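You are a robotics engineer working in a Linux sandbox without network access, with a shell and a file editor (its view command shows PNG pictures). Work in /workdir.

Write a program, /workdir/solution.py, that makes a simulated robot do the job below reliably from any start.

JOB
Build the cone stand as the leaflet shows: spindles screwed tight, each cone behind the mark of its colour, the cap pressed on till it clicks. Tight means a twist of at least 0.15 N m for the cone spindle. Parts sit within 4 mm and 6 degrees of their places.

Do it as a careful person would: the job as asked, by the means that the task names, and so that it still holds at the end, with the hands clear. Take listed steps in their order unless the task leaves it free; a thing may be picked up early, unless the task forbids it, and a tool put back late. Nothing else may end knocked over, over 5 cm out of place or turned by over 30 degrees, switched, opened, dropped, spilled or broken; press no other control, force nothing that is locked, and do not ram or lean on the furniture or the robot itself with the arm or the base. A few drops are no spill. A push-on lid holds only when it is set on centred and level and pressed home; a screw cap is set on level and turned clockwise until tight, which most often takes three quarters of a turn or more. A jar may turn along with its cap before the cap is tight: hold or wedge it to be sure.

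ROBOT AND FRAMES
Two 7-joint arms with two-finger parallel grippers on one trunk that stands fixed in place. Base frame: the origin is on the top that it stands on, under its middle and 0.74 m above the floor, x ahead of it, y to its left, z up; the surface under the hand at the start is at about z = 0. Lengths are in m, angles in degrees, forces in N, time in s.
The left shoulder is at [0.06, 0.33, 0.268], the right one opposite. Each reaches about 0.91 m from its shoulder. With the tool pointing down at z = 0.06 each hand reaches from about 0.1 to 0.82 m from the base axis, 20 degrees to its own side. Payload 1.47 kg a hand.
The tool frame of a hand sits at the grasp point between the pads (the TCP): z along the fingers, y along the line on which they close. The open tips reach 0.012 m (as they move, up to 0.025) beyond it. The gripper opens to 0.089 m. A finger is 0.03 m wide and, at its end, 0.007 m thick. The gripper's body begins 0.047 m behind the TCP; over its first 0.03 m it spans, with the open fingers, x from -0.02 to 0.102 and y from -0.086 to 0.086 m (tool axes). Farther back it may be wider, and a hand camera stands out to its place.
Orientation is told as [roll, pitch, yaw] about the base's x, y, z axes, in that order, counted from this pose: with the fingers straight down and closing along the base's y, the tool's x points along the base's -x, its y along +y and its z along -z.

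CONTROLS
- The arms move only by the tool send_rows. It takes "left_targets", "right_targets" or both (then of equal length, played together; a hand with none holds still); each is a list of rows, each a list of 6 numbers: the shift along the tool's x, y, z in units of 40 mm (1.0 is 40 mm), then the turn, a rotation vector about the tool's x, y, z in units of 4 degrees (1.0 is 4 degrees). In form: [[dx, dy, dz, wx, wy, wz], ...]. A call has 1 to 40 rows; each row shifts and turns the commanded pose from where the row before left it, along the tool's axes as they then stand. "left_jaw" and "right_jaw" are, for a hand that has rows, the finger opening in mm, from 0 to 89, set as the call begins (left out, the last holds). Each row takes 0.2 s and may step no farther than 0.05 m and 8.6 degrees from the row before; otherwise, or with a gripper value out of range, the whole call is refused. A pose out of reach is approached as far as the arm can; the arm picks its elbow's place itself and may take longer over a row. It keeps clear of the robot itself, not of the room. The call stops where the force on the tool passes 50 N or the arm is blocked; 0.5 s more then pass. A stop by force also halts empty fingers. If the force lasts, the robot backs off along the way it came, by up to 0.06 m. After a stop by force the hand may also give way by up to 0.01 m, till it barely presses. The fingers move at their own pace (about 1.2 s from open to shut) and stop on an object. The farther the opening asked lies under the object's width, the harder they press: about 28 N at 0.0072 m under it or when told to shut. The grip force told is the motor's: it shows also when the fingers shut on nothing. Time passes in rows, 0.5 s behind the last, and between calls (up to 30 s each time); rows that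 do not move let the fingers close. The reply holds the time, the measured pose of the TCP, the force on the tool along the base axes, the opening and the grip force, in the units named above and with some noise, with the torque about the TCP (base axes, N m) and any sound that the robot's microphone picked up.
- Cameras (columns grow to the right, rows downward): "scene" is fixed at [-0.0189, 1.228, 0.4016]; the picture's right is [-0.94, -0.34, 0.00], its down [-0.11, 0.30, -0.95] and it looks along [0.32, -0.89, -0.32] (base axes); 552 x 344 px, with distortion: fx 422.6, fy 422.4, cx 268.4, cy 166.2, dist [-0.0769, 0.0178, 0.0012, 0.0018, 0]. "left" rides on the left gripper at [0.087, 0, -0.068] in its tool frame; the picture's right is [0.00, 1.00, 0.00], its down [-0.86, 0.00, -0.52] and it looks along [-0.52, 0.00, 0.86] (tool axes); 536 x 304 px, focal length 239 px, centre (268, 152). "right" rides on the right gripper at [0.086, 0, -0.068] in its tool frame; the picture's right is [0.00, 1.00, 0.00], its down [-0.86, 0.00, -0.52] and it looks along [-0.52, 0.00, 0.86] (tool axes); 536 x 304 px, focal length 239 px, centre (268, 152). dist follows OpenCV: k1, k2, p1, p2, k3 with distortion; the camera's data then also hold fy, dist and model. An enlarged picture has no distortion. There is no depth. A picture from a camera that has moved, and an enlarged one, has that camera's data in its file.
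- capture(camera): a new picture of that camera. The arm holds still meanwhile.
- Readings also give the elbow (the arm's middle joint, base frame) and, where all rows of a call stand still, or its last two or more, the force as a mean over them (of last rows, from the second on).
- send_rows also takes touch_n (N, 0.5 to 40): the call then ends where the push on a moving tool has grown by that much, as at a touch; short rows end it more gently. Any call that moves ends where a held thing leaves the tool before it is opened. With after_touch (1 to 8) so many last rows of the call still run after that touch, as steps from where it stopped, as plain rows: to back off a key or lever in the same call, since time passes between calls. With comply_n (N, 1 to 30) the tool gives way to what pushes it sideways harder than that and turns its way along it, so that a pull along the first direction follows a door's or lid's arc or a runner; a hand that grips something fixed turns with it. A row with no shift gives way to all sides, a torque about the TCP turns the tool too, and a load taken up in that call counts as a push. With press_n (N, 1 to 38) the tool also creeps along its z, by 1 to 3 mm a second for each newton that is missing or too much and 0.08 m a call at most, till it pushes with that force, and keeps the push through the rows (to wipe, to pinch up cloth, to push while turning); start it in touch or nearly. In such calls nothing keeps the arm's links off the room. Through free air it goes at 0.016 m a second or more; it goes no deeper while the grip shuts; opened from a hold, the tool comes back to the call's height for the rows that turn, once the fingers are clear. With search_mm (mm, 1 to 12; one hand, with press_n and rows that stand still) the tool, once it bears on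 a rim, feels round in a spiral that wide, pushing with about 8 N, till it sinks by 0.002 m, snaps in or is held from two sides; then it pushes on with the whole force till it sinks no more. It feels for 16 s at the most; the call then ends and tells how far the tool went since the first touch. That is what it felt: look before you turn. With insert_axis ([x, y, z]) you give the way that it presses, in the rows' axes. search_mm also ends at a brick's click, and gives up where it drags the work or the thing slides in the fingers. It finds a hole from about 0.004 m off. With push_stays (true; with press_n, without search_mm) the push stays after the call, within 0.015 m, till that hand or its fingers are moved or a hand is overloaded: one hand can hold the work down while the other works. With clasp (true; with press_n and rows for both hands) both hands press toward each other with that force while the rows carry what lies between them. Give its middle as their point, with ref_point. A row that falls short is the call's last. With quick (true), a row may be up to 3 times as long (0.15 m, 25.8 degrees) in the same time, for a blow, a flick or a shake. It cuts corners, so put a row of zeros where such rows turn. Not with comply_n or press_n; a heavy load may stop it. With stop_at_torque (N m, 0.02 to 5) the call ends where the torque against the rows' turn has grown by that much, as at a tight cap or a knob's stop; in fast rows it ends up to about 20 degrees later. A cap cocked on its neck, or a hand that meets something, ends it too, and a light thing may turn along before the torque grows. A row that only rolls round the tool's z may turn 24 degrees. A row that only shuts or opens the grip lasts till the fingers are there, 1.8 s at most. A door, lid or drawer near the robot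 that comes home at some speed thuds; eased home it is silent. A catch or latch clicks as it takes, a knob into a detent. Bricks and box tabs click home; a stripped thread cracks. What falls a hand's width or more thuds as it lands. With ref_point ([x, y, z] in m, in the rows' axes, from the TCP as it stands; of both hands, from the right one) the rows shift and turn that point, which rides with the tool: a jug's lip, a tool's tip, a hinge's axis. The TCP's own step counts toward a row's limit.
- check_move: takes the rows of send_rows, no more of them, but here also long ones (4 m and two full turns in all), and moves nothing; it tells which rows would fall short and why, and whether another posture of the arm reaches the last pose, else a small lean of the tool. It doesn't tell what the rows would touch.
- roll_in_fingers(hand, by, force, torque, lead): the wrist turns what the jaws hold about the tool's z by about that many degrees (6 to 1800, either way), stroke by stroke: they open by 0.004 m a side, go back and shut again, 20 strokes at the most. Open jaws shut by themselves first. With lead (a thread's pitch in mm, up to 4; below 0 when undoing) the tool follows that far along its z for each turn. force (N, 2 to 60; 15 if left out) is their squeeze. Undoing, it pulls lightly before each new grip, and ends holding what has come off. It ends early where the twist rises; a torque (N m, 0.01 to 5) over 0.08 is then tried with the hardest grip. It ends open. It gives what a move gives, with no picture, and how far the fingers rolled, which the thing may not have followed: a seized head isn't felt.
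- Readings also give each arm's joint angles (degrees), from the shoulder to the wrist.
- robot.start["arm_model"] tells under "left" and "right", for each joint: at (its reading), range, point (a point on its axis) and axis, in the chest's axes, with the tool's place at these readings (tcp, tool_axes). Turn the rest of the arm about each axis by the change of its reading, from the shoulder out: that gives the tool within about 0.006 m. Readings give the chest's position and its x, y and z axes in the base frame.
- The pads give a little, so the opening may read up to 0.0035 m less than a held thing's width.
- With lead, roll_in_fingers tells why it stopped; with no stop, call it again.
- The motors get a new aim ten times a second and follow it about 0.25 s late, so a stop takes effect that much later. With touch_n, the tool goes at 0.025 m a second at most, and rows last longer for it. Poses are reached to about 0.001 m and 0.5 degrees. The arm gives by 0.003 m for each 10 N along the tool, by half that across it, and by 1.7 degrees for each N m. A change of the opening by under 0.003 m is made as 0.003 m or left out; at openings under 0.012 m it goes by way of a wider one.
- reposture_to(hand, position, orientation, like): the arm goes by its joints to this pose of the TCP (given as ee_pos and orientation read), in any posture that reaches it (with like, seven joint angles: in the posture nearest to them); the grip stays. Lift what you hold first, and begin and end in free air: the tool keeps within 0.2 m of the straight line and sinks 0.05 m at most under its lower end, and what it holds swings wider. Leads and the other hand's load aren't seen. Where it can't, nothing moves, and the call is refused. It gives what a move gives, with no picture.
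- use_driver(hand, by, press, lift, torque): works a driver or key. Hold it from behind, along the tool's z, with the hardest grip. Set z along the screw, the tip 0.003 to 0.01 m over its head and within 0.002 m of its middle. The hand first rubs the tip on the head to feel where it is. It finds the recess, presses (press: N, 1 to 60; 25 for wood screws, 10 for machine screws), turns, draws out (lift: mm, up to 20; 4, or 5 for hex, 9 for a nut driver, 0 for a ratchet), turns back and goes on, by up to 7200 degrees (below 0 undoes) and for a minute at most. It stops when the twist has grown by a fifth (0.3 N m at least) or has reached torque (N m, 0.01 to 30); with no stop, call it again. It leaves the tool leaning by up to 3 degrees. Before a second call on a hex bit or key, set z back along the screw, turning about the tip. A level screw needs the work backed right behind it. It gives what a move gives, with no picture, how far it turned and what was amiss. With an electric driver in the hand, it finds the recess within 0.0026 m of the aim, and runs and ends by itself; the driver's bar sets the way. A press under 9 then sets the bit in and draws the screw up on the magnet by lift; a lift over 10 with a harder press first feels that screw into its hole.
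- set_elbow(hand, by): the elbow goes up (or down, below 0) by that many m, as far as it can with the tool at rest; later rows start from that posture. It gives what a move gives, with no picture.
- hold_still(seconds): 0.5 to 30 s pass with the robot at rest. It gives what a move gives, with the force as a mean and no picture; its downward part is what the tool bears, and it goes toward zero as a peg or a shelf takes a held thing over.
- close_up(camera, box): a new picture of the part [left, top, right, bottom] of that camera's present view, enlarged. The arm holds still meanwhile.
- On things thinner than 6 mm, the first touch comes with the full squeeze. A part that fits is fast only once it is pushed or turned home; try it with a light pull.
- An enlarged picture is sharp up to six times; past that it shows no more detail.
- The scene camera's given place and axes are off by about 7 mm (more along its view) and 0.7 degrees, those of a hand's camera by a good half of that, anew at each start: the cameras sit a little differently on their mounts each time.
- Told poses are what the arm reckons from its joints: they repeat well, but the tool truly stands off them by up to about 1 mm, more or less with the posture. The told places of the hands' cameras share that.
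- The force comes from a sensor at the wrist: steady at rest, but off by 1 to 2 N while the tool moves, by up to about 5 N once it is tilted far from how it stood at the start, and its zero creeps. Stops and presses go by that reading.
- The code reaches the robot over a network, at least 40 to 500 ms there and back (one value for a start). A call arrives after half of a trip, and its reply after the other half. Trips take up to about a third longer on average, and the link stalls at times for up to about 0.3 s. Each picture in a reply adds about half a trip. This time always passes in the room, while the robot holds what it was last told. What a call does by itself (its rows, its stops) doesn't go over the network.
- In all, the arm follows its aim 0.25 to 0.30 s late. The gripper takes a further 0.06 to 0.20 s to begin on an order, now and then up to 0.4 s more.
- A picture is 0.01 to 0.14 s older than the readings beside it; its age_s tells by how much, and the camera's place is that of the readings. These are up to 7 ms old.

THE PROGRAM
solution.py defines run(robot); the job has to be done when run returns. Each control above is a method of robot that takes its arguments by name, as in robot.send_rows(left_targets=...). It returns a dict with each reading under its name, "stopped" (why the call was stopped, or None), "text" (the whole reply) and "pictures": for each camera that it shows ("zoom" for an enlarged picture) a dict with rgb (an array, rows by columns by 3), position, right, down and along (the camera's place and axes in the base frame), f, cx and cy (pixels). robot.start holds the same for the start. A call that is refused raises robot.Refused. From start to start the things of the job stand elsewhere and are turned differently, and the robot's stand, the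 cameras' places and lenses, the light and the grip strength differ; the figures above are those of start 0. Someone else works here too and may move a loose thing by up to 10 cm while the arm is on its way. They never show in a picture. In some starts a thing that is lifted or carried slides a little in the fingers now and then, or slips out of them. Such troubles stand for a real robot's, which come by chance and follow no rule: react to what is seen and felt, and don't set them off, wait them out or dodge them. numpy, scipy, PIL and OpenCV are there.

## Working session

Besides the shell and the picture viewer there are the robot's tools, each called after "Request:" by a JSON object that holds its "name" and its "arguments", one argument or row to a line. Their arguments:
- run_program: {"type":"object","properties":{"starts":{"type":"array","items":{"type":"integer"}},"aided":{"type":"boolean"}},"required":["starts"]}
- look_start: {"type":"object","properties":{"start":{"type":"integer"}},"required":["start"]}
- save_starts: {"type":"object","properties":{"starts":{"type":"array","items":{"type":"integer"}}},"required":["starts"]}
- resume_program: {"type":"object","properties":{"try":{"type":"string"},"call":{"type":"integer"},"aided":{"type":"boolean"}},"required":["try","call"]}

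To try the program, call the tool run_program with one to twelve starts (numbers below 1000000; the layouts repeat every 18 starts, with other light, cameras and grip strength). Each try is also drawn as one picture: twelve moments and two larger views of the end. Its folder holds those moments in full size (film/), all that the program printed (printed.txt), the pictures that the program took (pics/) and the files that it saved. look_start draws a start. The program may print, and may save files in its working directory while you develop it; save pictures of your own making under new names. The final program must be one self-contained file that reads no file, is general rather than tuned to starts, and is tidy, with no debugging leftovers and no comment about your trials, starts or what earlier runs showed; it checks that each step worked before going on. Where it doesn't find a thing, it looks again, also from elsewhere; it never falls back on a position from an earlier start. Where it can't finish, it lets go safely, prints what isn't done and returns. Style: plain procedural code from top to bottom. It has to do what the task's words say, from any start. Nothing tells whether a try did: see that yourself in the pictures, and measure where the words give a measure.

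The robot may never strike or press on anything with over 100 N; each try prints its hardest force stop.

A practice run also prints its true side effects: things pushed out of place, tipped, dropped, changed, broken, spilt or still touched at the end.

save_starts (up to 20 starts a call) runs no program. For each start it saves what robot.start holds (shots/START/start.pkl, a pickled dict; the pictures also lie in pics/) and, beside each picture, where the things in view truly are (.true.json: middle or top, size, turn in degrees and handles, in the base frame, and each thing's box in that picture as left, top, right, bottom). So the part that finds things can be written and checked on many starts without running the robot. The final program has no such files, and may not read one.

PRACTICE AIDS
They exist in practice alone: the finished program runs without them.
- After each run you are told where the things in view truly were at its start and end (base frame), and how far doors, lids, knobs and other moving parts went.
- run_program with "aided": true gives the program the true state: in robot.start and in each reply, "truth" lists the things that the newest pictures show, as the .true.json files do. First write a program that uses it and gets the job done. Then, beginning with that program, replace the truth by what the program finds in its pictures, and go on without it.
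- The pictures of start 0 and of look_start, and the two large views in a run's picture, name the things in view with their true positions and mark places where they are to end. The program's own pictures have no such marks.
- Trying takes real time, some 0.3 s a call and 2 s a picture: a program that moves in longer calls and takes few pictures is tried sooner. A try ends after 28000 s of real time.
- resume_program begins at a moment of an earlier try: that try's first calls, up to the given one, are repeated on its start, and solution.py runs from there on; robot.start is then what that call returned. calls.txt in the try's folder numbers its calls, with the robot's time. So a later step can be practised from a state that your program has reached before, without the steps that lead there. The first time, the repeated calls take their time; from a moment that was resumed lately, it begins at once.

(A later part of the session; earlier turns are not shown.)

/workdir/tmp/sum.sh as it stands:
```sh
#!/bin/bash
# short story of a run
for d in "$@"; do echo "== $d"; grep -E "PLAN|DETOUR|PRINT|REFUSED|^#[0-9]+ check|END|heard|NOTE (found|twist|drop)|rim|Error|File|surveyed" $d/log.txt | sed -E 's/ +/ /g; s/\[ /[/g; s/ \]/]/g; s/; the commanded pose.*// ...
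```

Request:
{"name": "run_program", "arguments": {
  "starts": [90,91,92,93,95,97,98,100,103,104,106,107],
  "aided": true
}}

```text
start 90: the program ran to its end; ended at 1228 s after 691 calls; force stops 0; side effects: none; picture: runs/023_start90/film.png
truly, at the start (base frame, m): cone dish middle [0.206, 0.694, 0.007], turned -67.0 degrees; thread cone middle [0.378, 0.373, 0.084], turned 3.0 degrees; cone dish middle [0.384, 0.706, 0.007], turned 2.0 degrees; thread cone middle [0.402, 0.495, 0.084], turned 12.0 degrees; lower pole middle [0.385, 0.275, 0.087], turned -90.0 degrees; upper pole middle [0.385, 0.185, 0.094], turned -90.0 degrees; thread guide bar middle [0.231, 0.037, 0.008], turned -13.0 degrees; cone spindle middle [0.326, 0.293, 0.048], turned 1.0 degrees; cone spindle middle [0.274, 0.195, 0.048], turned -2.0 degrees; pole cap middle [0.16, 0.202, 0.009], turned 53.0 degrees; leaflet middle [0.62, 0.361, 0.133], turned -89.0 degrees; cone stand base middle [0.225, 0.4, 0.026], turned -90.0 degrees; base foam middle [0.29, -0.145, 0.012], turned 0.0 degrees; latex layer middle [0.29, -0.233, 0.012], turned 0.0 degrees; pocket spring middle [0.355, -0.324, 0.05], turned 70.0 degrees
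truly, at the end (base frame, m): cone dish middle [0.226, 0.485, 0.025], turned -84.0 degrees; thread cone middle [0.223, 0.484, 0.105], turned -152.0 degrees; cone dish middle [0.224, 0.315, 0.025], turned 4.0 degrees; thread cone middle [0.223, 0.316, 0.105], turned -172.0 degrees; lower pole middle [0.225, 0.4, 0.093], turned -90.0 degrees; upper pole middle [0.225, 0.4, 0.222], turned -90.0 degrees; thread guide bar middle [0.225, 0.4, 0.288], turned 89.0 degrees; pole cap middle [0.225, 0.4, 0.305], turned -173.0 degrees
Trouble: the dish slipped out of the fingers.
Trouble: the yellow cone slipped out of the fingers.
Trouble: the yellow cone slipped out of the fingers.
Trouble: the red cone slipped out of the fingers.
Trouble: the bar slipped out of the fingers.

start 91: the program ran to its end; ended at 430 s after 241 calls; force stops 0; side effects: none; picture: runs/023_start91/film.png
truly, at the start (base frame, m): cone dish middle [0.12, 0.804, 0.007], turned -10.0 degrees; thread cone middle [0.363, 0.428, 0.084], turned 1.0 degrees; cone dish middle [0.325, 0.795, 0.007], turned 176.0 degrees; thread cone middle [0.388, 0.586, 0.084], turned 14.0 degrees; lower pole middle [0.385, 0.325, 0.087], turned -90.0 degrees; upper pole middle [0.385, 0.235, 0.094], turned -90.0 degrees; thread guide bar middle [0.376, 0.093, 0.008], turned 3.0 degrees; cone spindle middle [0.27, 0.245, 0.048], turned 20.0 degrees; cone spindle middle [0.33, 0.259, 0.01], turned -102.0 degrees; base foam middle [0.29, -0.095, 0.012], turned 0.0 degrees; leaflet middle [0.591, 0.408, 0.133], turned -93.0 degrees; cone stand base middle [0.225, 0.45, 0.026], turned -90.0 degrees; latex layer middle [0.29, -0.183, 0.012], turned 0.0 degrees; pocket spring middle [0.355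, -0.274, 0.05], turned 70.0 degrees
truly, at the end (base frame, m): cone dish middle [0.224, 0.535, 0.025], turned -45.0 degrees; thread cone middle [0.363, 0.428, 0.084], turned 1.0 degrees; cone dish middle [0.267, 0.73, 0.007], turned -64.0 degrees; thread cone middle [0.388, 0.586, 0.084], turned 14.0 degrees; lower pole middle [0.385, 0.325, 0.087], turned -90.0 degrees; upper pole middle [0.385, 0.235, 0.094], turned -90.0 degrees; thread guide bar middle [0.376, 0.093, 0.008], turned 3.0 degrees; cone spindle middle [0.27, 0.245, 0.048], turned 20.0 degrees; cone spindle middle [0.33, 0.259, 0.01], turned -102.0 degrees
Trouble: the dish slipped out of the fingers.
Trouble: the dish slipped out of the fingers.
Trouble: the fingers met something on the way to the dish.
Trouble: the fingers met something on the way to the dish.
Trouble: the fingers met something on the way to the dish.
Trouble: the fingers met something on the way to the dish.
Trouble: the fingers met something on the way to the dish.
Trouble: the fingers met something on the way to the dish.
Not done: the dish on the second stud.
Not done: the spindle on the first stud.
Not done: the spindle on the second stud.
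Not done: the yellow cone on the first stud.
Not done: the red cone on the second stud.
Not done: the lower pole.
Not done: the upper pole.
Not done: the bar.
Not done: the cap.

start 92: the program ran to its end; ended at 667 s after 402 calls; force stops 0; side effects: none; picture: runs/023_start92/film.png
truly, at the start (base frame, m): cone dish middle [0.201, 0.721, 0.007], turned -110.0 degrees; thread cone middle [0.403, 0.454, 0.084], turned 22.0 degrees; cone dish middle [0.395, 0.803, 0.007], turned -17.0 degrees; thread cone middle [0.367, 0.621, 0.084], turned 83.0 degrees; lower pole middle [0.385, 0.325, 0.087], turned -90.0 degrees; upper pole middle [0.385, 0.235, 0.094], turned -90.0 degrees; thread guide bar middle [0.297, 0.119, 0.008], turned 5.0 degrees; cone spindle middle [0.235, 0.254, 0.048], turned 2.0 degrees; cone spindle middle [0.281, 0.253, 0.048], turned -7.0 degrees; leaflet middle [0.601, 0.446, 0.133], turned -85.0 degrees; cone stand base middle [0.225, 0.45, 0.026], turned -90.0 degrees; base foam middle [0.29, -0.095, 0.012], turned 0.0 degrees; latex layer middle [0.29, -0.183, 0.012], turned 0.0 degrees; pocket spring middle [0.355, -0.274, 0.05], turned 70.0 degrees
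truly, at the end (base frame, m): cone dish middle [0.194, 0.721, 0.007], turned -125.0 degrees; thread cone middle [0.403, 0.454, 0.084], turned 22.0 degrees; cone dish middle [0.461, 0.337, 0.009], turned 73.0 degrees; thread cone middle [0.367, 0.621, 0.084], turned 83.0 degrees; lower pole middle [0.385, 0.325, 0.087], turned -90.0 degrees; upper pole middle [0.385, 0.235, 0.094], turned -90.0 degrees; thread guide bar middle [0.297, 0.119, 0.008], turned 5.0 degrees; cone spindle middle [0.235, 0.254, 0.048], turned 2.0 degrees; cone spindle middle [0.281, 0.253, 0.048], turned -7.0 degrees; pole cap middle [0.124, 0.264, 0.009], turned -38.0 degrees
Trouble: the dish slipped out of the fingers.
Trouble: the dish slipped out of the fingers.
Trouble: the dish jams above its place.
Trouble: the dish jams above its place.
Trouble: the dish slipped out of the fingers.
Trouble: the dish slipped out of the fingers.
Trouble: the dish slipped out of the fingers.
Trouble: the fingers met something on the way to the dish.
Not done: the dish on the first stud.
Not done: the dish on the second stud.
Not done: the spindle on the first stud.
Not done: the spindle on the second stud.
Not done: the yellow cone on the first stud.
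Not done: the red cone on the second stud.
Not done: the lower pole.
Not done: the upper pole.
Not done: the bar.
Not done: the cap.

start 93: the program ran to its end; ended at 446 s after 257 calls; force stops 0; side effects: none; picture: runs/023_start93/film.png
truly, at the start (base frame, m): cone dish middle [0.015, 0.574, 0.007], turned -55.0 degrees; thread cone middle [0.369, 0.407, 0.084], turned -77.0 degrees; cone dish middle [0.283, 0.777, 0.007], turned 18.0 degrees; thread cone middle [0.381, 0.547, 0.084], turned 26.0 degrees; lower pole middle [0.385, 0.325, 0.087], turned -90.0 degrees; upper pole middle [0.385, 0.235, 0.094], turned -90.0 degrees; thread guide bar middle [0.244, 0.079, 0.008], turned 134.0 degrees; cone spindle middle [0.199, 0.198, 0.048], turned 3.0 degrees; cone spindle middle [0.314, 0.221, 0.01], turned -95.0 degrees; pole cap middle [0.235, 0.247, 0.009], turned 19.0 degrees; base foam middle [0.29, -0.095, 0.012], turned 0.0 degrees; latex layer middle [0.29, -0.183, 0.012], turned 0.0 degrees; cone stand base middle [0.225, 0.45, 0.026], turned -90.0 degrees; pocket spring middle [0.355, -0.274, 0.05], turned 70.0 degrees; leaflet middle [0.599, 0.476, 0.133], turned -81.0 degrees
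truly, at the end (base frame, m): cone dish middle [0.149, 0.417, 0.023], turned -113.0 degrees; thread cone middle [0.369, 0.407, 0.084], turned -77.0 degrees; cone dish middle [0.224, 0.534, 0.025], turned -4.0 degrees; thread cone middle [0.381, 0.547, 0.084], turned 26.0 degrees; lower pole middle [0.385, 0.325, 0.087], turned -90.0 degrees; upper pole middle [0.385, 0.235, 0.094], turned -90.0 degrees; thread guide bar middle [0.244, 0.079, 0.008], turned 134.0 degrees; cone spindle middle [0.199, 0.198, 0.048], turned 3.0 degrees; cone spindle middle [0.314, 0.221, 0.01], turned -95.0 degrees; pole cap middle [0.235, 0.247, 0.009], turned 19.0 degrees
Trouble: the dish slipped out of the fingers.
Trouble: the dish slipped out of the fingers.
Trouble: the dish slipped out of the fingers.
Trouble: there is no way to take the dish.
Trouble: there is no way to take the dish.
Trouble: there is no way to take the dish.
Trouble: there is no way to take the dish.
Trouble: there is no way to take the dish.
Not done: the dish on the second stud.
Not done: the spindle on the first stud.
Not done: the spindle on the second stud.
Not done: the yellow cone on the first stud.
Not done: the red cone on the second stud.
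Not done: the lower pole.
Not done: the upper pole.
Not done: the bar.
Not done: the cap.

start 95: the program ran to its end; ended at 1051 s after 671 calls; force stops 0; side effects: none; picture: runs/023_start95/film.png
truly, at the start (base frame, m): cone dish middle [0.22, 0.649, 0.007], turned 81.0 degrees; thread cone middle [0.359, 0.376, 0.084], turned 3.0 degrees; cone dish middle [0.384, 0.732, 0.007], turned -24.0 degrees; thread cone middle [0.377, 0.525, 0.084], turned 21.0 degrees; lower pole middle [0.385, 0.275, 0.087], turned -90.0 degrees; upper pole middle [0.385, 0.185, 0.094], turned -90.0 degrees; thread guide bar middle [0.239, 0.03, 0.008], turned -126.0 degrees; cone spindle middle [0.267, 0.187, 0.048], turned 29.0 degrees; cone spindle middle [0.337, 0.203, 0.01], turned -80.0 degrees; leaflet middle [0.599, 0.371, 0.133], turned -99.0 degrees; cone stand base middle [0.225, 0.4, 0.026], turned -90.0 degrees; base foam middle [0.29, -0.145, 0.012], turned 0.0 degrees; latex layer middle [0.29, -0.233, 0.012], turned 0.0 degrees; pocket spring middle [0.355, -0.324, 0.05], turned 70.0 degrees
truly, at the end (base frame, m): cone dish middle [0.225, 0.486, 0.025], turned 72.0 degrees; thread cone middle [0.225, 0.485, 0.105], turned 46.0 degrees; cone dish middle [0.224, 0.315, 0.025], turned -97.0 degrees; thread cone middle [0.226, 0.314, 0.105], turned -33.0 degrees; lower pole middle [0.225, 0.4, 0.093], turned 180.0 degrees; upper pole middle [0.224, 0.401, 0.222], turned 90.0 degrees; thread guide bar middle [0.224, 0.401, 0.288], turned 89.0 degrees; pole cap middle [0.224, 0.401, 0.305], turned -177.0 degrees
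Trouble: the dish is not where it was.
Trouble: the spindle slipped out of the fingers.
Trouble: the spindle slipped out of the fingers.
Trouble: the lower pole slipped out of the fingers.
Trouble: the lower pole slipped out of the fingers.
Trouble: the upper pole slipped out of the fingers.

start 97: the program ran to its end; ended at 438 s after 195 calls; force stops 0; side effects: none; picture: runs/023_start97/film.png
truly, at the start (base frame, m): cone dish middle [0.167, 0.726, 0.007], turned -118.0 degrees; thread cone middle [0.387, 0.422, 0.084], turned 3.0 degrees; cone dish middle [0.351, 0.765, 0.007], turned 136.0 degrees; thread cone middle [0.378, 0.567, 0.084], turned 22.0 degrees; lower pole middle [0.385, 0.325, 0.087], turned -90.0 degrees; upper pole middle [0.385, 0.235, 0.094], turned -90.0 degrees; thread guide bar middle [0.288, 0.095, 0.008], turned 35.0 degrees; cone spindle middle [0.242, 0.254, 0.01], turned -150.0 degrees; cone spindle middle [0.303, 0.247, 0.048], turned 7.0 degrees; leaflet middle [0.583, 0.397, 0.133], turned -91.0 degrees; base foam middle [0.29, -0.095, 0.012], turned 0.0 degrees; cone stand base middle [0.225, 0.45, 0.026], turned -90.0 degrees; latex layer middle [0.29, -0.183, 0.012], turned 0.0 degrees; pocket spring middle [0.355, -0.274, 0.05], turned 70.0 degrees
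truly, at the end (base frame, m): cone dish middle [0.224, 0.365, 0.025], turned -151.0 degrees; thread cone middle [0.387, 0.422, 0.084], turned 3.0 degrees; cone dish middle [0.224, 0.535, 0.025], turned 119.0 degrees; thread cone middle [0.378, 0.567, 0.084], turned 22.0 degrees; lower pole middle [0.385, 0.325, 0.087], turned -90.0 degrees; upper pole middle [0.385, 0.235, 0.094], turned -90.0 degrees; thread guide bar middle [0.288, 0.095, 0.008], turned 35.0 degrees; cone spindle middle [0.395, 0.479, 0.01], turned 76.0 degrees; cone spindle middle [0.225, 0.535, 0.087], turned 97.0 degrees; pole cap middle [0.117, 0.251, 0.009], turned -8.0 degrees
Trouble: the spindle has shifted.
Trouble: the spindle slipped out of the fingers.
Trouble: there is no way to take the spindle.
Trouble: there is no way to take the spindle.
Trouble: there is no way to take the spindle.
Trouble: there is no way to take the spindle.
Trouble: there is no way to take the spindle.
Trouble: there is no way to take the spindle.
Not done: the spindle on the second stud.
Not done: the yellow cone on the first stud.
Not done: the red cone on the second stud.
Not done: the lower pole.
Not done: the upper pole.
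Not done: the bar.
Not done: the cap.

start 98: the program ran to its end; ended at 933 s after 569 calls; force stops 0; side effects: none; picture: runs/023_start98/film.png
truly, at the start (base frame, m): cone dish middle [0.155, 0.216, 0.007], turned -88.0 degrees; thread cone middle [0.407, -0.18, 0.084], turned -14.0 degrees; cone dish middle [0.399, 0.136, 0.007], turned -99.0 degrees; thread cone middle [0.407, -0.04, 0.084], turned -163.0 degrees; lower pole middle [0.385, -0.275, 0.087], turned -90.0 degrees; upper pole middle [0.385, -0.365, 0.094], turned -90.0 degrees; thread guide bar middle [0.186, -0.532, 0.008], turned 34.0 degrees; cone spindle middle [0.254, -0.362, 0.01], turned 149.0 degrees; cone spindle middle [0.205, -0.414, 0.048], turned 22.0 degrees; leaflet middle [0.603, -0.12, 0.133], turned -95.0 degrees; cone stand base middle [0.225, -0.15, 0.026], turned -90.0 degrees; base foam middle [0.29, -0.695, 0.012], turned 0.0 degrees; latex layer middle [0.29, -0.783, 0.012], turned 0.0 degrees; pocket spring middle [0.355, -0.874, 0.05], turned 70.0 degrees; pocket spring middle [0.355, -0.958, 0.05], turned 0.0 degrees
truly, at the end (base frame, m): cone dish middle [0.225, -0.235, 0.025], turned -83.0 degrees; cone dish middle [0.224, -0.065, 0.025], turned -86.0 degrees; thread cone middle [0.226, -0.234, 0.105], turned 132.0 degrees; lower pole middle [0.225, -0.15, 0.093], turned 0.0 degrees; upper pole middle [0.225, -0.149, 0.222], turned 0.0 degrees; thread guide bar middle [0.225, -0.15, 0.288], turned -90.0 degrees; pole cap middle [0.225, -0.149, 0.305], turned 28.0 degrees
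Trouble: the dish slipped out of the fingers.
Trouble: the fingers cannot get behind the dish.
Trouble: the fingers cannot get behind the dish.
Trouble: the right hand did not get where it should (out of reach).
Trouble: the yellow cone slipped out of the fingers.
Trouble: the red cone slipped out of the fingers.

start 100: the program ran to its end; ended at 1109 s after 565 calls; force stops 0; side effects: none; picture: runs/023_start100/film.png
truly, at the start (base frame, m): cone dish middle [0.09, 0.084, 0.007], turned -130.0 degrees; thread cone middle [0.393, -0.065, 0.084], turned 41.0 degrees; cone dish middle [0.219, 0.199, 0.007], turned 170.0 degrees; thread cone middle [0.301, 0.03, 0.084], turned 65.0 degrees; lower pole middle [0.467, -0.134, 0.087], turned -45.0 degrees; upper pole middle [0.53, -0.198, 0.094], turned -45.0 degrees; thread guide bar middle [0.596, -0.335, 0.008], turned 55.0 degrees; cone spindle middle [0.423, -0.273, 0.01], turned -102.0 degrees; cone spindle middle [0.495, -0.251, 0.01], turned -41.0 degrees; pole cap middle [0.288, -0.386, 0.009], turned 27.0 degrees; leaflet middle [0.549, 0.066, 0.133], turned -48.0 degrees; cone stand base middle [0.265, -0.159, 0.026], turned -45.0 degrees; base foam middle [0.696, -0.499, 0.012], turned 45.0 degrees
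truly, at the end (base frame, m): cone dish middle [0.326, -0.219, 0.025], turned 160.0 degrees; thread cone middle [0.206, -0.098, 0.105], turned 74.0 degrees; cone dish middle [0.205, -0.099, 0.025], turned 151.0 degrees; thread cone middle [0.326, -0.219, 0.105], turned 53.0 degrees; lower pole middle [0.265, -0.159, 0.093], turned -135.0 degrees; upper pole middle [0.265, -0.158, 0.222], turned -45.0 degrees; thread guide bar middle [0.266, -0.158, 0.288], turned 134.0 degrees; pole cap middle [0.265, -0.158, 0.305], turned -140.0 degrees
Trouble: the spindle has shifted.
Trouble: the spindle slipped out of the fingers.
Trouble: the bar slipped out of the fingers.
Trouble: the cap is not where it was.

start 103: the program ran to its end; ended at 1900 s after 965 calls; force stops 0; side effects: none; picture: runs/023_start103/film.png
truly, at the start (base frame, m): cone dish middle [0.061, 0.763, 0.007], turned -124.0 degrees; thread cone middle [0.416, 0.425, 0.084], turned -9.0 degrees; cone dish middle [0.3, 0.8, 0.007], turned -43.0 degrees; thread cone middle [0.4, 0.567, 0.084], turned 30.0 degrees; lower pole middle [0.385, 0.325, 0.087], turned -90.0 degrees; upper pole middle [0.385, 0.235, 0.094], turned -90.0 degrees; thread guide bar middle [0.159, 0.088, 0.008], turned -88.0 degrees; cone spindle middle [0.247, 0.21, 0.01], turned 83.0 degrees; cone spindle middle [0.343, 0.25, 0.01], turned -88.0 degrees; pole cap middle [0.292, 0.234, 0.009], turned 2.0 degrees; leaflet middle [0.613, 0.417, 0.133], turned -95.0 degrees; base foam middle [0.29, -0.095, 0.012], turned 0.0 degrees; cone stand base middle [0.225, 0.45, 0.026], turned -90.0 degrees; latex layer middle [0.29, -0.183, 0.012], turned 0.0 degrees; pocket spring middle [0.355, -0.274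, 0.05], turned 70.0 degrees
truly, at the end (base frame, m): cone dish middle [0.225, 0.365, 0.025], turned 143.0 degrees; thread cone middle [0.226, 0.534, 0.105], turned 19.0 degrees; cone dish middle [0.225, 0.534, 0.025], turned -61.0 degrees; thread cone middle [0.226, 0.364, 0.105], turned 21.0 degrees; lower pole middle [0.225, 0.45, 0.093], turned 0.0 degrees; upper pole middle [0.226, 0.449, 0.222], turned 0.0 degrees; thread guide bar middle [0.226, 0.449, 0.288], turned 89.0 degrees; pole cap middle [0.226, 0.449, 0.305], turned -171.0 degrees
Trouble: the spindle slipped out of the fingers.
Trouble: the spindle slipped out of the fingers.
Trouble: the spindle slipped out of the fingers.
Trouble: the spindle slipped out of the fingers.
Trouble: the fingers met something on the way to the spindle.
Trouble: the spindle has slid between the fingers, or its place has shifted.
Trouble: the red cone slipped out of the fingers.
Trouble: the upper pole does not come up freely.
Trouble: the upper pole has shifted.
Trouble: the upper pole has shifted.
Trouble: the upper pole is not where it was.
Trouble: the bar slipped out of the fingers.
Trouble: the cap slipped out of the fingers.

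start 104: the program ran to its end; ended at 1176 s after 626 calls; force stops 0; side effects: none; picture: runs/023_start104/film.png
truly, at the start (base frame, m): cone dish middle [0.207, 0.676, 0.007], turned -51.0 degrees; thread cone middle [0.412, 0.376, 0.084], turned 92.0 degrees; cone dish middle [0.415, 0.738, 0.007], turned -67.0 degrees; thread cone middle [0.414, 0.506, 0.084], turned 60.0 degrees; lower pole middle [0.385, 0.275, 0.087], turned -90.0 degrees; upper pole middle [0.385, 0.185, 0.094], turned -90.0 degrees; thread guide bar middle [0.22, 0.09, 0.008], turned 11.0 degrees; cone spindle middle [0.228, 0.207, 0.048], turned 29.0 degrees; cone spindle middle [0.297, 0.171, 0.048], turned -12.0 degrees; leaflet middle [0.618, 0.387, 0.133], turned -92.0 degrees; cone stand base middle [0.225, 0.4, 0.026], turned -90.0 degrees; base foam middle [0.29, -0.145, 0.012], turned 0.0 degrees; latex layer middle [0.29, -0.233, 0.012], turned 0.0 degrees; pocket spring middle [0.355, -0.324, 0.05], turned 70.0 degrees
truly, at the end (base frame, m): cone dish middle [0.224, 0.315, 0.025], turned -103.0 degrees; thread cone middle [0.225, 0.485, 0.105], turned 134.0 degrees; cone dish middle [0.225, 0.486, 0.025], turned -62.0 degrees; thread cone middle [0.223, 0.316, 0.105], turned 29.0 degrees; lower pole middle [0.225, 0.4, 0.093], turned -90.0 degrees; upper pole middle [0.225, 0.4, 0.222], turned -90.0 degrees; thread guide bar middle [0.225, 0.4, 0.288], turned 89.0 degrees; pole cap middle [0.225, 0.4, 0.305], turned -148.0 degrees
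Trouble: the dish slipped out of the fingers.
Trouble: the spindle slipped out of the fingers.
Trouble: the spindle slipped out of the fingers.
Trouble: the spindle slipped out of the fingers.
Trouble: the red cone slipped out of the fingers.

start 106: the program ran to its end; ended at 2177 s after 1166 calls; force stops 0; side effects: none; picture: runs/023_start106/film.png
truly, at the start (base frame, m): cone dish middle [0.163, 0.726, 0.007], turned 134.0 degrees; thread cone middle [0.383, 0.429, 0.084], turned -3.0 degrees; cone dish middle [0.388, 0.741, 0.007], turned 95.0 degrees; thread cone middle [0.382, 0.568, 0.084], turned 39.0 degrees; lower pole middle [0.385, 0.325, 0.087], turned -90.0 degrees; upper pole middle [0.385, 0.235, 0.094], turned -90.0 degrees; thread guide bar middle [0.399, 0.143, 0.008], turned 146.0 degrees; cone spindle middle [0.248, 0.258, 0.01], turned -23.0 degrees; cone spindle middle [0.321, 0.259, 0.01], turned 54.0 degrees; pole cap middle [0.176, 0.216, 0.009], turned 3.0 degrees; cone stand base middle [0.225, 0.45, 0.026], turned -90.0 degrees; base foam middle [0.29, -0.095, 0.012], turned 0.0 degrees; leaflet middle [0.586, 0.442, 0.133], turned -95.0 degrees; latex layer middle [0.29, -0.183, 0.012], turned 0.0 degrees; pocket spring middle [0.355, -0.274, 0.05], turned 70.0 degrees
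truly, at the end (base frame, m): cone dish middle [0.224, 0.365, 0.025], turned 107.0 degrees; thread cone middle [0.225, 0.536, 0.105], turned 87.0 degrees; cone dish middle [0.225, 0.535, 0.025], turned 87.0 degrees; thread cone middle [0.226, 0.365, 0.105], turned 25.0 degrees; lower pole middle [0.225, 0.45, 0.093], turned -90.0 degrees; upper pole middle [0.225, 0.45, 0.222], turned -90.0 degrees; thread guide bar middle [0.395, 0.541, 0.008], turned 137.0 degrees; pole cap middle [0.176, 0.216, 0.009], turned 3.0 degrees; leaflet middle [0.589, 0.442, 0.133], turned -96.0 degrees; cone stand base middle [0.225, 0.45, 0.026], turned -90.0 degrees
Trouble: the dish is not where it was.
Trouble: the spindle slipped out of the fingers.
Trouble: the yellow cone has slid between the fingers, or its place has shifted.
Trouble: the lower pole slipped out of the fingers.
Trouble: the lower pole slipped out of the fingers.
Trouble: the upper pole slipped out of the fingers.
Trouble: the bar slipped out of the fingers.
Trouble: the fingers met something on the way to the bar.
Trouble: the bar slipped out of the fingers.
Trouble: the bar slipped out of the fingers.
Trouble: the bar slipped out of the fingers.
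Trouble: no clear way for the left hand.
Trouble: no clear way for the left hand.
Trouble: no clear way for the left hand.
Trouble: no clear way for the left hand.
Trouble: no clear way for the left hand.
Trouble: no clear way for the left hand.
Trouble: no clear way for the left hand.
Trouble: no clear way for the left hand.
Trouble: no clear way for the left hand.
Trouble: no clear way for the left hand.
Trouble: no clear way for the left hand.
Trouble: no clear way for the left hand.
Trouble: no clear way for the left hand.
Trouble: no clear way for the left hand.
Trouble: no clear way for the left hand.
Trouble: no clear way for the left hand.
Trouble: no clear way for the left hand.
Trouble: no clear way for the left hand.
Trouble: no clear way for the left hand.
Trouble: no clear way for the left hand.
Trouble: no clear way for the left hand.
Trouble: no clear way for the left hand.
Trouble: no clear way for the left hand.
Trouble: no clear way for the left hand.
Trouble: no clear way for the left hand.
Trouble: no clear way for the left hand.
Trouble: no clear way for the left hand.
Trouble: no clear way for the left hand.
Trouble: no clear way for the left hand.
Trouble: no clear way for the left hand.
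Trouble: no clear way for the left hand.
Trouble: no clear way for the left hand.
Trouble: no clear way for the left hand.
Trouble: no clear way for the left hand.
Trouble: no clear way for the left hand.
Trouble: no bar is to be seen.
Trouble: no clear way for the left hand.
Trouble: no clear way for the left hand.
Trouble: no clear way for the left hand.
Trouble: no clear way for the left hand.
Trouble: no clear way for the left hand.
Not done: the bar.
Not done: the cap.

start 107: the program ran to its end; ended at 1062 s after 526 calls; force stops 0; side effects: none; picture: runs/023_start107/film.png
truly, at the start (base frame, m): cone dish middle [0.1, 0.729, 0.007], turned 20.0 degrees; thread cone middle [0.364, 0.37, 0.084], turned 2.0 degrees; cone dish middle [0.38, 0.666, 0.007], turned 154.0 degrees; thread cone middle [0.403, 0.509, 0.084], turned 34.0 degrees; lower pole middle [0.385, 0.275, 0.087], turned -90.0 degrees; upper pole middle [0.385, 0.185, 0.094], turned -90.0 degrees; thread guide bar middle [0.042, 0.159, 0.008], turned -9.0 degrees; cone spindle middle [0.226, 0.203, 0.048], turned -10.0 degrees; cone spindle middle [0.309, 0.178, 0.01], turned -129.0 degrees; pole cap middle [0.082, 0.23, 0.009], turned -29.0 degrees; base foam middle [0.29, -0.145, 0.012], turned 0.0 degrees; latex layer middle [0.29, -0.233, 0.012], turned 0.0 degrees; cone stand base middle [0.225, 0.4, 0.026], turned -90.0 degrees; pocket spring middle [0.355, -0.324, 0.05], turned 70.0 degrees
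truly, at the end (base frame, m): cone dish middle [0.225, 0.315, 0.025], turned -98.0 degrees; thread cone middle [0.226, 0.486, 0.105], turned 33.0 degrees; cone dish middle [0.224, 0.485, 0.025], turned 155.0 degrees; thread cone middle [0.225, 0.315, 0.105], turned 2.0 degrees; lower pole middle [0.225, 0.4, 0.093], turned -90.0 degrees; upper pole middle [0.225, 0.4, 0.222], turned -91.0 degrees; thread guide bar middle [0.225, 0.401, 0.288], turned 89.0 degrees; pole cap middle [0.225, 0.4, 0.305], turned 140.0 degrees
Trouble: the upper pole slipped out of the fingers.
Trouble: the cap slipped out of the fingers.
Trouble: no clear way for the left hand.
Trouble: the cap slipped out of the fingers.
```

```bash
cd /workdir; W=230 tmp/sum.sh runs/023_start91 runs/023_start92 runs/023_start93 runs/023_start97
```

```text
== runs/023_start91
CHECKPOINT 44 surveyed real 247
NOTE drop dish at [333. 769. 188.9]
#89 t164 send_r l {targets: 2, jaw: 36.3} p[337.5 727.9 224.7] heard: thud
PRINT Trouble: the dish slipped out of the fingers.
NOTE found candidates dish [333.3 720.8 20.] [([330.0, 769.0, 7.0], np.float64(0.75)), ([330.0, 769.0, 7.0], np.float64(0.75)), ([330.0, 769.0, 7.0], np.float64(0.75)), ([330.0, 769.0, 10.0], np.float64(0.61)), ([343.0, 771.0, 7.0
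NOTE found middle [330.6 769.2 7.] lean 0 truth ([331.0, 769.0, 7.0], 169.0, 0)
NOTE found dish [330.6 769.2 0.] lean 0
NOTE drop dish at [368.4 598.3 224.6]
#140 t247 send_r l {targets: 2, jaw: 35.2} p[366.8 553.4 253.] heard: thud
PRINT Trouble: the dish slipped out of the fingers.
NOTE found candidates dish [360.1 549.7 20.] [([264.0, 728.0, 5.0], np.float64(0.7)), ([264.0, 728.0, 5.0], np.float64(0.69)), ([264.0, 728.0, 5.0], np.float64(0.69)), ([265.0, 727.0, 7.0], np.float64(0.69)), ([264.0, 728.0, 5.0],
NOTE found middle [264.9 728.3 3.7] lean 1 truth ([265.0, 728.0, 7.0], -65.0, 180)
NOTE found dish [264.9 728.1 -3.3] lean 1
PRINT Trouble: the fingers met something on the way to the dish.
PRINT Trouble: the fingers met something on the way to the dish.
PLAN pick dish left tilt 0 cost 2.5 at [265.8 729.1 -3.3] lean 1 [-68. 7. 5. 129. -0. 46. -58.]
PRINT Trouble: the fingers met something on the way to the dish.
PLAN pick dish left tilt 0 cost 3.8 at [265.8 729.1 -3.3] lean 1 [-68. 7. 6. 129. -0. 46. -119.]
PRINT Trouble: the fingers met something on the way to the dish.
PLAN pick dish left tilt 0 cost 4.8 at [266.3 729. -3.3] lean 1 [-56. 7. -7. 129. 2. 46. 120.]
PRINT Trouble: the fingers met something on the way to the dish.
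PLAN pick dish left tilt 0 cost 7.1 at [265.6 729.3 -3.3] lean 1 [-69. 7. 6. 129. -0. 46. 2.]
PRINT Trouble: the fingers met something on the way to the dish.
PRINT Not done: the dish on the second stud.
PRINT Not done: the spindle on the first stud.
PRINT Not done: the spindle on the second stud.
PRINT Not done: the yellow cone on the first stud.
PRINT Not done: the red cone on the second stud.
PRINT Not done: the lower pole.
PRINT Not done: the upper pole.
PRINT Not done: the bar.
PRINT Not done: the cap.
END real 953 calls 241 views 66
== runs/023_start92
CHECKPOINT 46 surveyed real 249
#63 t123 repost l {like: [-48, -10, -4, 125, -1, 64, -3]} p[342.2 710.5 240.7] STOP stopped (left hand): the held thing left the tool
PRINT Trouble: the dish slipped out of the fingers.
NOTE found candidates dish [342.2 710.9 20.] [([356.0, 731.0, 7.0], np.float64(0.71)), ([356.0, 730.0, 7.0], np.float64(0.71)), ([356.0, 730.0, 7.0], np.float64(0.71)), ([356.0, 731.0, 10.0], np.float64(0.59)), ([344.0, 734.0, 8.0
NOTE found middle [356. 730.6 7.] lean 0 truth ([356.0, 731.0, 7.0], -19.0, 0)
NOTE found dish [356. 730.6 0.] lean 0
NOTE drop dish at [283.5 616.2 223.3]
#111 t198 send_r l {targets: 2, jaw: 35.0} p[254.5 577.7 234.6] heard: thud
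PRINT Trouble: the dish slipped out of the fingers.
NOTE found candidates dish [255.1 577.6 20.] [([271.0, 604.0, 23.0], np.float64(0.68)), ([261.0, 612.0, 40.0], np.float64(0.31)), ([276.0, 617.0, 7.0], np.float64(0.3)), ([264.0, 611.0, 7.0], np.float64(0.28))]
NOTE found middle [271.8 604.8 23.9] lean 19 truth ([272.0, 605.0, 24.0], 16.0, 19)
NOTE found dish [271.8 602.5 17.2] lean 19
DETOUR to [204.5 719. 0.] lean 0 cost 0.2 [-70. 6. 1. 140. -0. 34. 10.]
PRINT Trouble: the dish jams above its place.
PRINT Trouble: the dish jams above its place.
DETOUR to [204.5 719. 0.] lean 0 cost 0.1 [-69. 7. -1. 138. 1. 37. 9.]
PRINT Trouble: the dish slipped out of the fingers.
NOTE found candidates dish [204.9 719.9 20.] [([193.0, 720.0, 7.0], np.float64(0.72)), ([193.0, 720.0, 7.0], np.float64(0.72)), ([193.0, 720.0, 7.0], np.float64(0.72)), ([193.0, 721.0, 10.0], np.float64(0.61)), ([193.0, 721.0, 10.
NOTE found middle [193.7 721.1 7.] lean 1 truth ([194.0, 721.0, 7.0], -125.0, 0)
NOTE found dish [193.7 721. -0.] lean 1
PLAN pick dish left tilt 10 cost 2.5 at [271.8 602.5 17.2] lean 19 [-70. -8. 8. 142. 15. 54. -22.]
DETOUR to [304.5 719. 0.] lean 0 cost 2.8 [-57. 8. -1. 140. -1. 22. 3.]
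NOTE drop dish at [271.8 609.4 63.9]
PRINT Trouble: the dish slipped out of the fingers.
NOTE found candidates dish [271.7 609.5 20.] [([273.0, 607.0, 22.0], np.float64(0.68)), ([272.0, 607.0, 24.0], np.float64(0.56)), ([278.0, 603.0, 7.0], np.float64(0.39)), ([261.0, 618.0, 45.0], np.float64(0.31)), ([264.0, 614.0, 4
NOTE found middle [273.1 607.1 22.9] lean 18 truth ([274.0, 607.0, 23.0], 22.0, 18)
NOTE found dish [273. 604.9 16.3] lean 18
PLAN pick dish left tilt 10 cost 2.5 at [273. 604.9 16.3] lean 18 [-53. -9. -8. 143. 12. 52. -20.]
DETOUR to [484.5 259. 0.] lean 0 cost 3.3 [4. 3. 5. 146. 5. 21. -15.]
NOTE drop dish at [458.2 405.5 246.6]
#351 t575 send_r l {targets: 2, jaw: 35.0} p[464.6 357. 271.7] heard: thud
PRINT Trouble: the dish slipped out of the fingers.
NOTE found candidates dish [466.7 355.6 20.] [([460.0, 337.0, 7.0], np.float64(0.65)), ([460.0, 337.0, 7.0], np.float64(0.65)), ([460.0, 337.0, 7.0], np.float64(0.65)), ([460.0, 337.0, 7.0], np.float64(0.64))]
NOTE found middle [460.1 336.5 8.8] lean 2 truth ([461.0, 337.0, 13.0], 73.0, 178)
NOTE found dish [459.9 336.6 1.8] lean 2
PRINT Trouble: the fingers met something on the way to the dish.
PRINT Not done: the dish on the first stud.
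PRINT Not done: the dish on the second stud.
PRINT Not done: the spindle on the first stud.
PRINT Not done: the spindle on the second stud.
PRINT Not done: the yellow cone on the first stud.
PRINT Not done: the red cone on the second stud.
PRINT Not done: the lower pole.
PRINT Not done: the upper pole.
PRINT Not done: the bar.
PRINT Not done: the cap.
END real 1479 calls 402 views 98
== runs/023_start93
CHECKPOINT 47 surveyed real 318
   hops 7  rim [0.1 -1.5] sunk 5.8 [0.4 0.7 0.3]
NOTE drop dish at [200.5 461.8 101.6]
PRINT Trouble: the dish slipped out of the fingers.
NOTE found candidates dish [215.1 413.6 20.] []
NOTE found candidates dish [465.1 413.6 20.] [([140.0, 422.0, 7.0], np.float64(0.33))]
NOTE found middle [138.2 420. 20.5] lean 15 truth ([138.0, 420.0, 20.0], -81.0, 15)
NOTE found dish [139.9 420. 13.7] lean 15
PLAN pick dish left tilt -30 cost 4.5 at [139.9 420. 13.7] lean 15 [-70. -34. 1. 164. 8. 75. -18.]
PRINT Trouble: the dish slipped out of the fingers.
NOTE found candidates dish [139. 421.5 20.] [([137.0, 422.0, 32.0], np.float64(0.32))]
NOTE found middle [140.6 418.4 21.2] lean 15 truth ([141.0, 418.0, 21.0], -82.0, 15)
NOTE found dish [142.4 418.3 14.4] lean 15
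PLAN pick dish left tilt -30 cost 6.6 at [142.4 418.3 14.4] lean 15 [-80. -30. -3. 164. 11. 75. -12.]
PRINT Trouble: the dish slipped out of the fingers.
NOTE found candidates dish [141.4 418.4 20.] [([149.0, 416.0, 25.0], np.float64(0.57)), ([150.0, 424.0, 7.0], np.float64(0.42))]
NOTE found middle [148.6 416.6 24.4] lean 160 truth ([149.0, 417.0, 23.0], -113.0, 18)
NOTE found dish [146.2 416.7 31.] lean 160
PRINT Trouble: there is no way to take the dish.
PRINT Trouble: there is no way to take the dish.
PRINT Trouble: there is no way to take the dish.
PRINT Trouble: there is no way to take the dish.
PRINT Trouble: there is no way to take the dish.
PRINT Not done: the dish on the second stud.
PRINT Not done: the spindle on the first stud.
PRINT Not done: the spindle on the second stud.
PRINT Not done: the yellow cone on the first stud.
PRINT Not done: the red cone on the second stud.
PRINT Not done: the lower pole.
PRINT Not done: the upper pole.
PRINT Not done: the bar.
PRINT Not done: the cap.
END real 1068 calls 257 views 67
== runs/023_start97
CHECKPOINT 44 surveyed real 247
   hops 3  rim [0.4 -0.6] sunk 6.0 [0.2 -0.1 -0.6]
PLAN pick spindle left tilt 0 cost 0.1 at [300.4 244.1 0.] lean 0 [21. -42. -1. 162. -1. 60. -20.]
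PLAN pick spindle left tilt -105 cost 2.0 at [276.7 274.1 13.3] lean 94 [13. -40. -1. 170. 8. 59. 38.]
PRINT Trouble: the spindle has shifted.
PLAN pick spindle left tilt -105 cost 1.8 at [282.5 277.1 13.3] lean 94 [11. -38. -0. 169. 9. 58. 36.]
DETOUR to [252.9 704. 13.3] lean 94 cost 5.3 [-61. 7. -4. 139. -19. 33. -88.]
NOTE drop spindle at [332.4 488.1 212.9]
#156 t338 send_r l {targets: 2, jaw: 33.6} p[314.7 532.5 231.3] heard: thud, thud
PRINT Trouble: the spindle slipped out of the fingers.
NOTE found candidates spindle [310.9 532.8 20.] [([394.0, 478.0, 10.0], np.float64(0.58)), ([394.0, 478.0, 10.0], np.float64(0.58)), ([394.0, 478.0, 10.0], np.float64(0.58)), ([394.0, 478.0, 10.0], np.float64(0.58)), ([394.0, 478.
NOTE found middle [394.7 478.8 10.2] lean 94 truth ([395.0, 479.0, 10.0], 76.0, 94)
NOTE found spindle [441.2 470.1 13.3] lean 94
PRINT Trouble: there is no way to take the spindle.
PRINT Trouble: there is no way to take the spindle.
PRINT Trouble: there is no way to take the spindle.
PRINT Trouble: there is no way to take the spindle.
PRINT Trouble: there is no way to take the spindle.
PRINT Trouble: there is no way to take the spindle.
PRINT Not done: the spindle on the second stud.
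PRINT Not done: the yellow cone on the first stud.
PRINT Not done: the red cone on the second stud.
PRINT Not done: the lower pole.
PRINT Not done: the upper pole.
PRINT Not done: the bar.
PRINT Not done: the cap.
END real 1113 calls 195 views 50
```

```bash
cd /workdir && W=200 tmp/sum.sh runs/023_start106 runs/023_start98 | uniq -c | sed -E 's/np.float64//g; s/^ +1 //' | head -130
```

```text
== runs/023_start106
CHECKPOINT 44 surveyed real 253
   hops 9  rim [1. -1.2] sunk 5.8 [0.3 0.3 -0.6]
PRINT Trouble: the dish is not where it was.
NOTE found candidates dish [163.1 726.8 20.] [([162.0, 788.0, 7.0], (0.75)), ([162.0, 789.0, 7.0], (0.75)), ([162.0, 788.0, 7.0], (0.75)), ([162.0, 788.0, 11.0], np.float
NOTE found middle [161.6 788.8 7.] lean 0 truth ([161.0, 788.0, 7.0], 134.0, 0)
NOTE found dish [161.6 788.8 0.] lean 0
   hops 2  rim [0.8 0.4] sunk 5.3 [0.3 0.6 -0.7]
PLAN pick spindle left tilt -65 cost 3.2 at [221.5 218.4 13.3] lean 94 [41. -36. -55. 162. -8. 60. -123.]
   hops 7  rim [0.1 1.2] sunk 4.5 [0.5 0.7 -1.8]
PLAN pick spindle left tilt -105 cost 2.1 at [294.6 222.9 13.3] lean 94 [29. -34. 1. 168. -15. 46. -86.]
DETOUR to [273.6 693.7 13.3] lean 94 cost 5.3 [-62. 7. 2. 139. -20. 34. -82.]
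NOTE drop spindle at [321.5 260. 153.6]
#223 t374 send_r l {targets: 2, jaw: 36.0} p[308.2 240.9 224.] heard: thud, thud
PRINT Trouble: the spindle slipped out of the fingers.
NOTE found candidates spindle [321.9 259.9 20.] [([284.0, 185.0, 10.0], (0.7)), ([284.0, 185.0, 10.0], (0.7)), ([284.0, 185.0, 10.0], (0.7)), ([284.0, 185.0, 10.0], np.fl
NOTE found middle [284.4 184.5 10.2] lean 94 truth ([284.0, 185.0, 10.0], -4.0, 94)
NOTE found spindle [263.1 142.2 13.3] lean 94
PLAN pick spindle left tilt 90 cost 1.5 at [263.1 142.2 13.3] lean 94 [31. -31. -2. 166. 4. 45. 90.]
DETOUR to [273.6 693.7 13.3] lean 94 cost 5.3 [-71. 9. 4. 135. 5. 37. 69.]
PLAN pick spindle left tilt -65 cost 2.4 at [272.2 694.1 13.3] lean 94 [-133. 28. 54. 118. 3. 60. -122.]
   hops 2  rim [0.1 0.1] sunk 4.6 [1.6 -0.1 2.9]
PRINT Trouble: the yellow cone has slid between the fingers, or its place has shifted.
NOTE drop lower pole at [336.4 386.2 166.3]
PRINT Trouble: the lower pole slipped out of the fingers.
NOTE found candidates lower pole [294.2 411.1 20.] [([325.0, 478.0, 8.0], (0.68)), ([325.0, 478.0, 8.0], (0.67)), ([325.0, 478.0, 8.0], (0.67)), ([325.0, 478.0, 8.0], np.
NOTE found middle [324.8 479.1 6.1] lean 90 truth ([324.0, 479.0, 8.0], 7.0, 90)
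NOTE found lower pole [333.9 404.6 6.2] lean 90
PLAN pick lower pole left tilt 90 cost 3.4 at [333.9 404.6 6.2] lean 90 [-20. -27. -1. 164. -0. 42. 76.]
DETOUR to [434.8 459.3 8.] lean 90 cost 5.5 [-25. 2. 3. 144. -0. 34. 98.]
PLAN pick lower pole left tilt -65 cost 2.4 at [434.2 460.2 8.] lean 90 [-131. 22. 81. 136. 3. 49. -111.]
NOTE drop lower pole at [397.7 524.2 165.6]
#464 t758 send_r l {targets: 2, jaw: 28.0} p[379.7 554.8 238.7] heard: thud
PRINT Trouble: the lower pole slipped out of the fingers.
NOTE found candidates lower pole [397.5 524.2 20.] [([333.0, 501.0, 8.0], (0.68)), ([333.0, 501.0, 8.0], (0.68)), ([333.0, 501.0, 8.0], (0.68)), ([336.0, 501.0, 8.0], np.
NOTE found middle [332.3 500.1 6.4] lean 90 truth ([332.0, 500.0, 8.0], -165.0, 90)
NOTE found lower pole [351.7 427.7 6.5] lean 90
PLAN pick lower pole left tilt 90 cost 2.4 at [351.7 427.7 6.5] lean 90 [-19. -15. -8. 153. -4. 46. 81.]
DETOUR to [339.9 592.4 8.] lean 90 cost 5.4 [-23. 2. -13. 144. 1. 34. -76.]
PLAN pick lower pole left tilt -65 cost 2.7 at [341.5 591.5 8.] lean 90 [41. 19. -60. 126. -6. 57. 124.]
NOTE drop upper pole at [225.3 450.8 268.5]
PRINT Trouble: the upper pole slipped out of the fingers.
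NOTE drop bar at [291.4 434.9 326.5]
#601 t964 send_r l {targets: 2, jaw: 36.0} p[245.9 443.9 367.] heard: thud
PRINT Trouble: the bar slipped out of the fingers.
NOTE found candidates bar [246.5 445.1 20.] [([327.0, 369.0, 8.0], (0.69)), ([327.0, 369.0, 8.0], (0.69)), ([327.0, 369.0, 8.0], (0.69)), ([327.0, 369.0, 8.0], 
NOTE found middle [327.7 369.4 8.] lean 180 truth ([327.0, 369.0, 8.0], -86.0, 180)
NOTE found bar [327.7 369.4 16.] lean 180
PLAN pick bar left tilt 0 cost 3.0 at [327.7 369.4 16.] lean 180 [-22. -30. 8. 164. 5. 46. 75.]
PRINT Trouble: the fingers met something on the way to the bar.
PLAN pick bar left tilt 0 cost 3.1 at [327.7 369.7 16.] lean 180 [-1. -31. -1. 165. -1. 46. 93.]
DETOUR to [397.3 449.9 19.8] lean 135 cost 5.6 [-46. 14. 3. 132. 32. 71. -64.]
NOTE found candidates bar [396.9 444.1 20.] [([394.0, 441.0, 8.0], (0.67)), ([394.0, 441.0, 8.0], (0.67)), ([394.0, 441.0, 8.0], (0.67)), ([405.0, 441.0, 8.0], 
NOTE found middle [394.1 441. 7.3] lean 180 truth ([393.0, 441.0, 8.0], -177.0, 180)
NOTE found bar [394.1 441. 15.3] lean 180
PLAN pick bar left tilt -10 cost 2.4 at [394.1 441. 15.3] lean 180 [-13. -13. -6. 149. -5. 54. -12.]
DETOUR to [401. 448.5 19.8] lean 135 cost 4.8 [-31. 28. 0. 110. 4. 88. -76.]
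NOTE found candidates bar [397.6 444.9 20.] [([394.0, 441.0, 8.0], (0.67)), ([394.0, 441.0, 8.0], (0.67)), ([394.0, 441.0, 8.0], (0.67)), ([394.0, 441.0, 8.0], 
NOTE found middle [394.2 441. 8.] lean 180 truth ([393.0, 441.0, 8.0], 133.0, 180)
NOTE found bar [394.2 441. 16.] lean 180
PLAN pick bar left tilt -10 cost 2.4 at [394.2 441. 16.] lean 180 [-13. -10. -3. 147. -13. 48. -54.]
PRINT Trouble: the bar slipped out of the fingers.
NOTE found candidates bar [394.9 440.9 20.] [([394.0, 445.0, 8.0], (0.67)), ([394.0, 445.0, 8.0], (0.67)), ([394.0, 445.0, 8.0], (0.67)), ([394.0, 445.0, 8.0], 
NOTE found middle [393.6 444.8 8.] lean 180 truth ([393.0, 445.0, 8.0], 132.0, 180)
NOTE found bar [393.6 444.8 16.] lean 180
PLAN pick bar left tilt 0 cost 2.5 at [393.6 444.8 16.] lean 180 [-7. -7. -4. 145. -1. 43. 122.]
DETOUR to [397.3 449.9 19.8] lean 135 cost 5.0 [-41. 12. -5. 136. 32. 71. -68.]
NOTE found candidates bar [397.2 443.9 20.] [([394.0, 444.0, 8.0], (0.68)), ([394.0, 444.0, 8.0], (0.68)), ([394.0, 444.0, 8.0], (0.68)), ([376.0, 444.0, 8.0], 
NOTE found middle [393.4 444.6 8.] lean 180 truth ([393.0, 444.0, 8.0], 2.0, 180)
NOTE found bar [393.4 444.6 16.] lean 180
PLAN pick bar left tilt -10 cost 2.0 at [393.4 444.6 16.] lean 180 [-14. -8. -4. 144. -4. 54. -14.]
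DETOUR to [397.3 449.9 19.8] lean 135 cost 4.9 [-39. 17. -1. 130. 45. 66. 112.]
NOTE found candidates bar [397.1 444.1 20.] [([394.0, 443.0, 8.0], (0.67)), ([394.0, 443.0, 8.0], (0.67)), ([394.0, 443.0, 8.0], (0.67)), ([405.0, 443.0, 8.0], 
NOTE found middle [393.3 443. 7.4] lean 180 truth ([393.0, 443.0, 8.0], -177.0, 180)
NOTE found bar [393.3 443. 15.4] lean 180
DETOUR to [397.3 449.9 19.8] lean 135 cost 4.9 [-39. 17. -1. 130. 45. 66. 112.]
NOTE found candidates bar [397.5 443.9 20.] [([394.0, 444.0, 8.0], (0.67)), ([394.0, 444.0, 8.0], (0.67)), ([394.0, 444.0, 8.0], (0.67)), ([394.0, 444.0, 8.0], 
NOTE found middle [393.7 443.7 8.] lean 180 truth ([393.0, 443.0, 8.0], 0.0, 180)
NOTE found bar [393.7 443.7 16.] lean 180
PLAN pick bar left tilt -10 cost 2.0 at [393.7 443.7 16.] lean 180 [-12. -8. -6. 144. -5. 54. -15.]
DETOUR to [397.3 449.9 19.8] lean 135 cost 4.9 [-39. 17. -1. 130. 45. 66. 112.]
NOTE found candidates bar [397.8 443.7 20.] [([394.0, 440.0, 8.0], (0.68)), ([394.0, 440.0, 8.0], (0.68)), ([394.0, 440.0, 8.0], (0.68)), ([393.0, 440.0, 8.0], 
NOTE found middle [393.4 439.7 8.] lean 180 truth ([393.0, 440.0, 8.0], -179.0, 180)
NOTE found bar [393.4 439.7 16.] lean 180
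PLAN pick bar left tilt -10 cost 2.5 at [393.4 439.7 16.] lean 180 [-30. -13. 12. 149. -1. 54. -18.]
DETOUR to [401. 448.5 19.8] lean 135 cost 4.8 [-31. 28. 0. 110. 4. 88. -76.]
PRINT Trouble: the bar slipped out of the fingers.
NOTE found candidates bar [392.9 439.9 20.] [([371.0, 438.0, 17.0], (0.67)), ([371.0, 438.0, 17.0], (0.67)), ([371.0, 438.0, 17.0], (0.67)), ([371.0, 439.0, 19.0], np.flo
NOTE found middle [371.4 437.5 17.4] lean 174 truth ([371.0, 437.0, 18.0], 180.0, 174)
NOTE found bar [372.3 437.5 25.4] lean 174
DETOUR to [397.3 469.9 19.8] lean 135 cost 4.8 [-42. 19. -0. 127. 43. 68. -68.]
NOTE found candidates bar [397.1 464. 20.] [([397.0, 459.0, 8.0], (0.66)), ([397.0, 459.0, 8.0], (0.66)), ([397.0, 459.0, 8.0], (0.66)), ([379.0, 459.0, 8.0], (
NOTE found middle [397.3 458.9 8.] lean 180 truth ([397.0, 459.0, 8.0], -177.0, 180)
NOTE found bar [397.3 458.9 16.] lean 180
PLAN pick bar left tilt 10 cost 2.6 at [397.3 458.9 16.] lean 180 [-12. -14. -9. 154. 2. 30. -21.]
PRINT Trouble: the bar slipped out of the fingers.
NOTE found candidates bar [397.9 459.2 20.] [([396.0, 460.0, 8.0], (0.66)), ([396.0, 460.0, 8.0], (0.66)), ([396.0, 460.0, 8.0], (0.66)), ([378.0, 460.0, 8.0], 
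NOTE found middle [396.2 459.9 7.2] lean 180 truth ([396.0, 460.0, 8.0], -177.0, 180)
NOTE found bar [396.2 459.9 15.2] lean 180
PLAN pick bar left tilt -10 cost 3.0 at [396.2 459.9 15.2] lean 180 [-23. -7. 2. 143. -3. 53. -15.]
DETOUR to [401. 548.5 19.8] lean 135 cost 5.3 [-36. 39. -1. 92. -0. 95. -81.]
      7 PRINT Trouble: no clear way for the left hand.
NOTE found candidates bar [397.1 544.1 20.] []
      4 PRINT Trouble: no clear way for the left hand.
NOTE found candidates bar [522.1 327.6 20.] []
      7 PRINT Trouble: no clear way for the left hand.
NOTE found candidates bar [272.1 327.6 20.] []
      2 PRINT Trouble: no clear way for the left hand.
NOTE found candidates bar [647.1 544.1 20.] []
      7 PRINT Trouble: no clear way for the left hand.
NOTE found candidates bar [147.1 544.1 20.] []
      6 PRINT Trouble: no clear way for the left hand.
NOTE found candidates bar [272.1 760.6 20.] []
      2 PRINT Trouble: no clear way for the left hand.
NOTE found candidates bar [522.1 760.6 20.] []
NOTE found nothing; truth ([395.0, 541.0, 8.0], 137.0, 180)
PRINT Trouble: no bar is to be seen.
      5 PRINT Trouble: no clear way for the left hand.
PRINT Not done: the bar.
PRINT Not done: the cap.
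END real 4330 calls 1166 views 327
== runs/023_start98
CHECKPOINT 49 surveyed real 237
#94 check right hand would fall short: row 1, 2, 3, 4, 5 (row 1: the arm would meet the other arm; short by 0.019 m and 0.0 degrees; no clear posture reaches the last pose from here; it does with the 
NOTE drop dish at [288.4 -4.9 172.1]
#99 t177 send_r r {targets: 2, jaw: 36.8} p[280.3 -48. 188.5] heard: thud
PRINT Trouble: the dish slipped out of the fingers.
NOTE found candidates dish [275.1 -53.4 20.] [([311.0, -28.0, 18.0], (0.41)), ([308.0, -28.0, 7.0], (0.39)), ([308.0, -27.0, 7.0], (0.38)), ([314.0, -34.0, 7.0], np.float
NOTE found middle [312.9 -26.7 26.1] lean 162 truth ([312.0, -27.0, 22.0], -85.0, 17)
NOTE found dish [314.9 -26.1 32.8] lean 162
```

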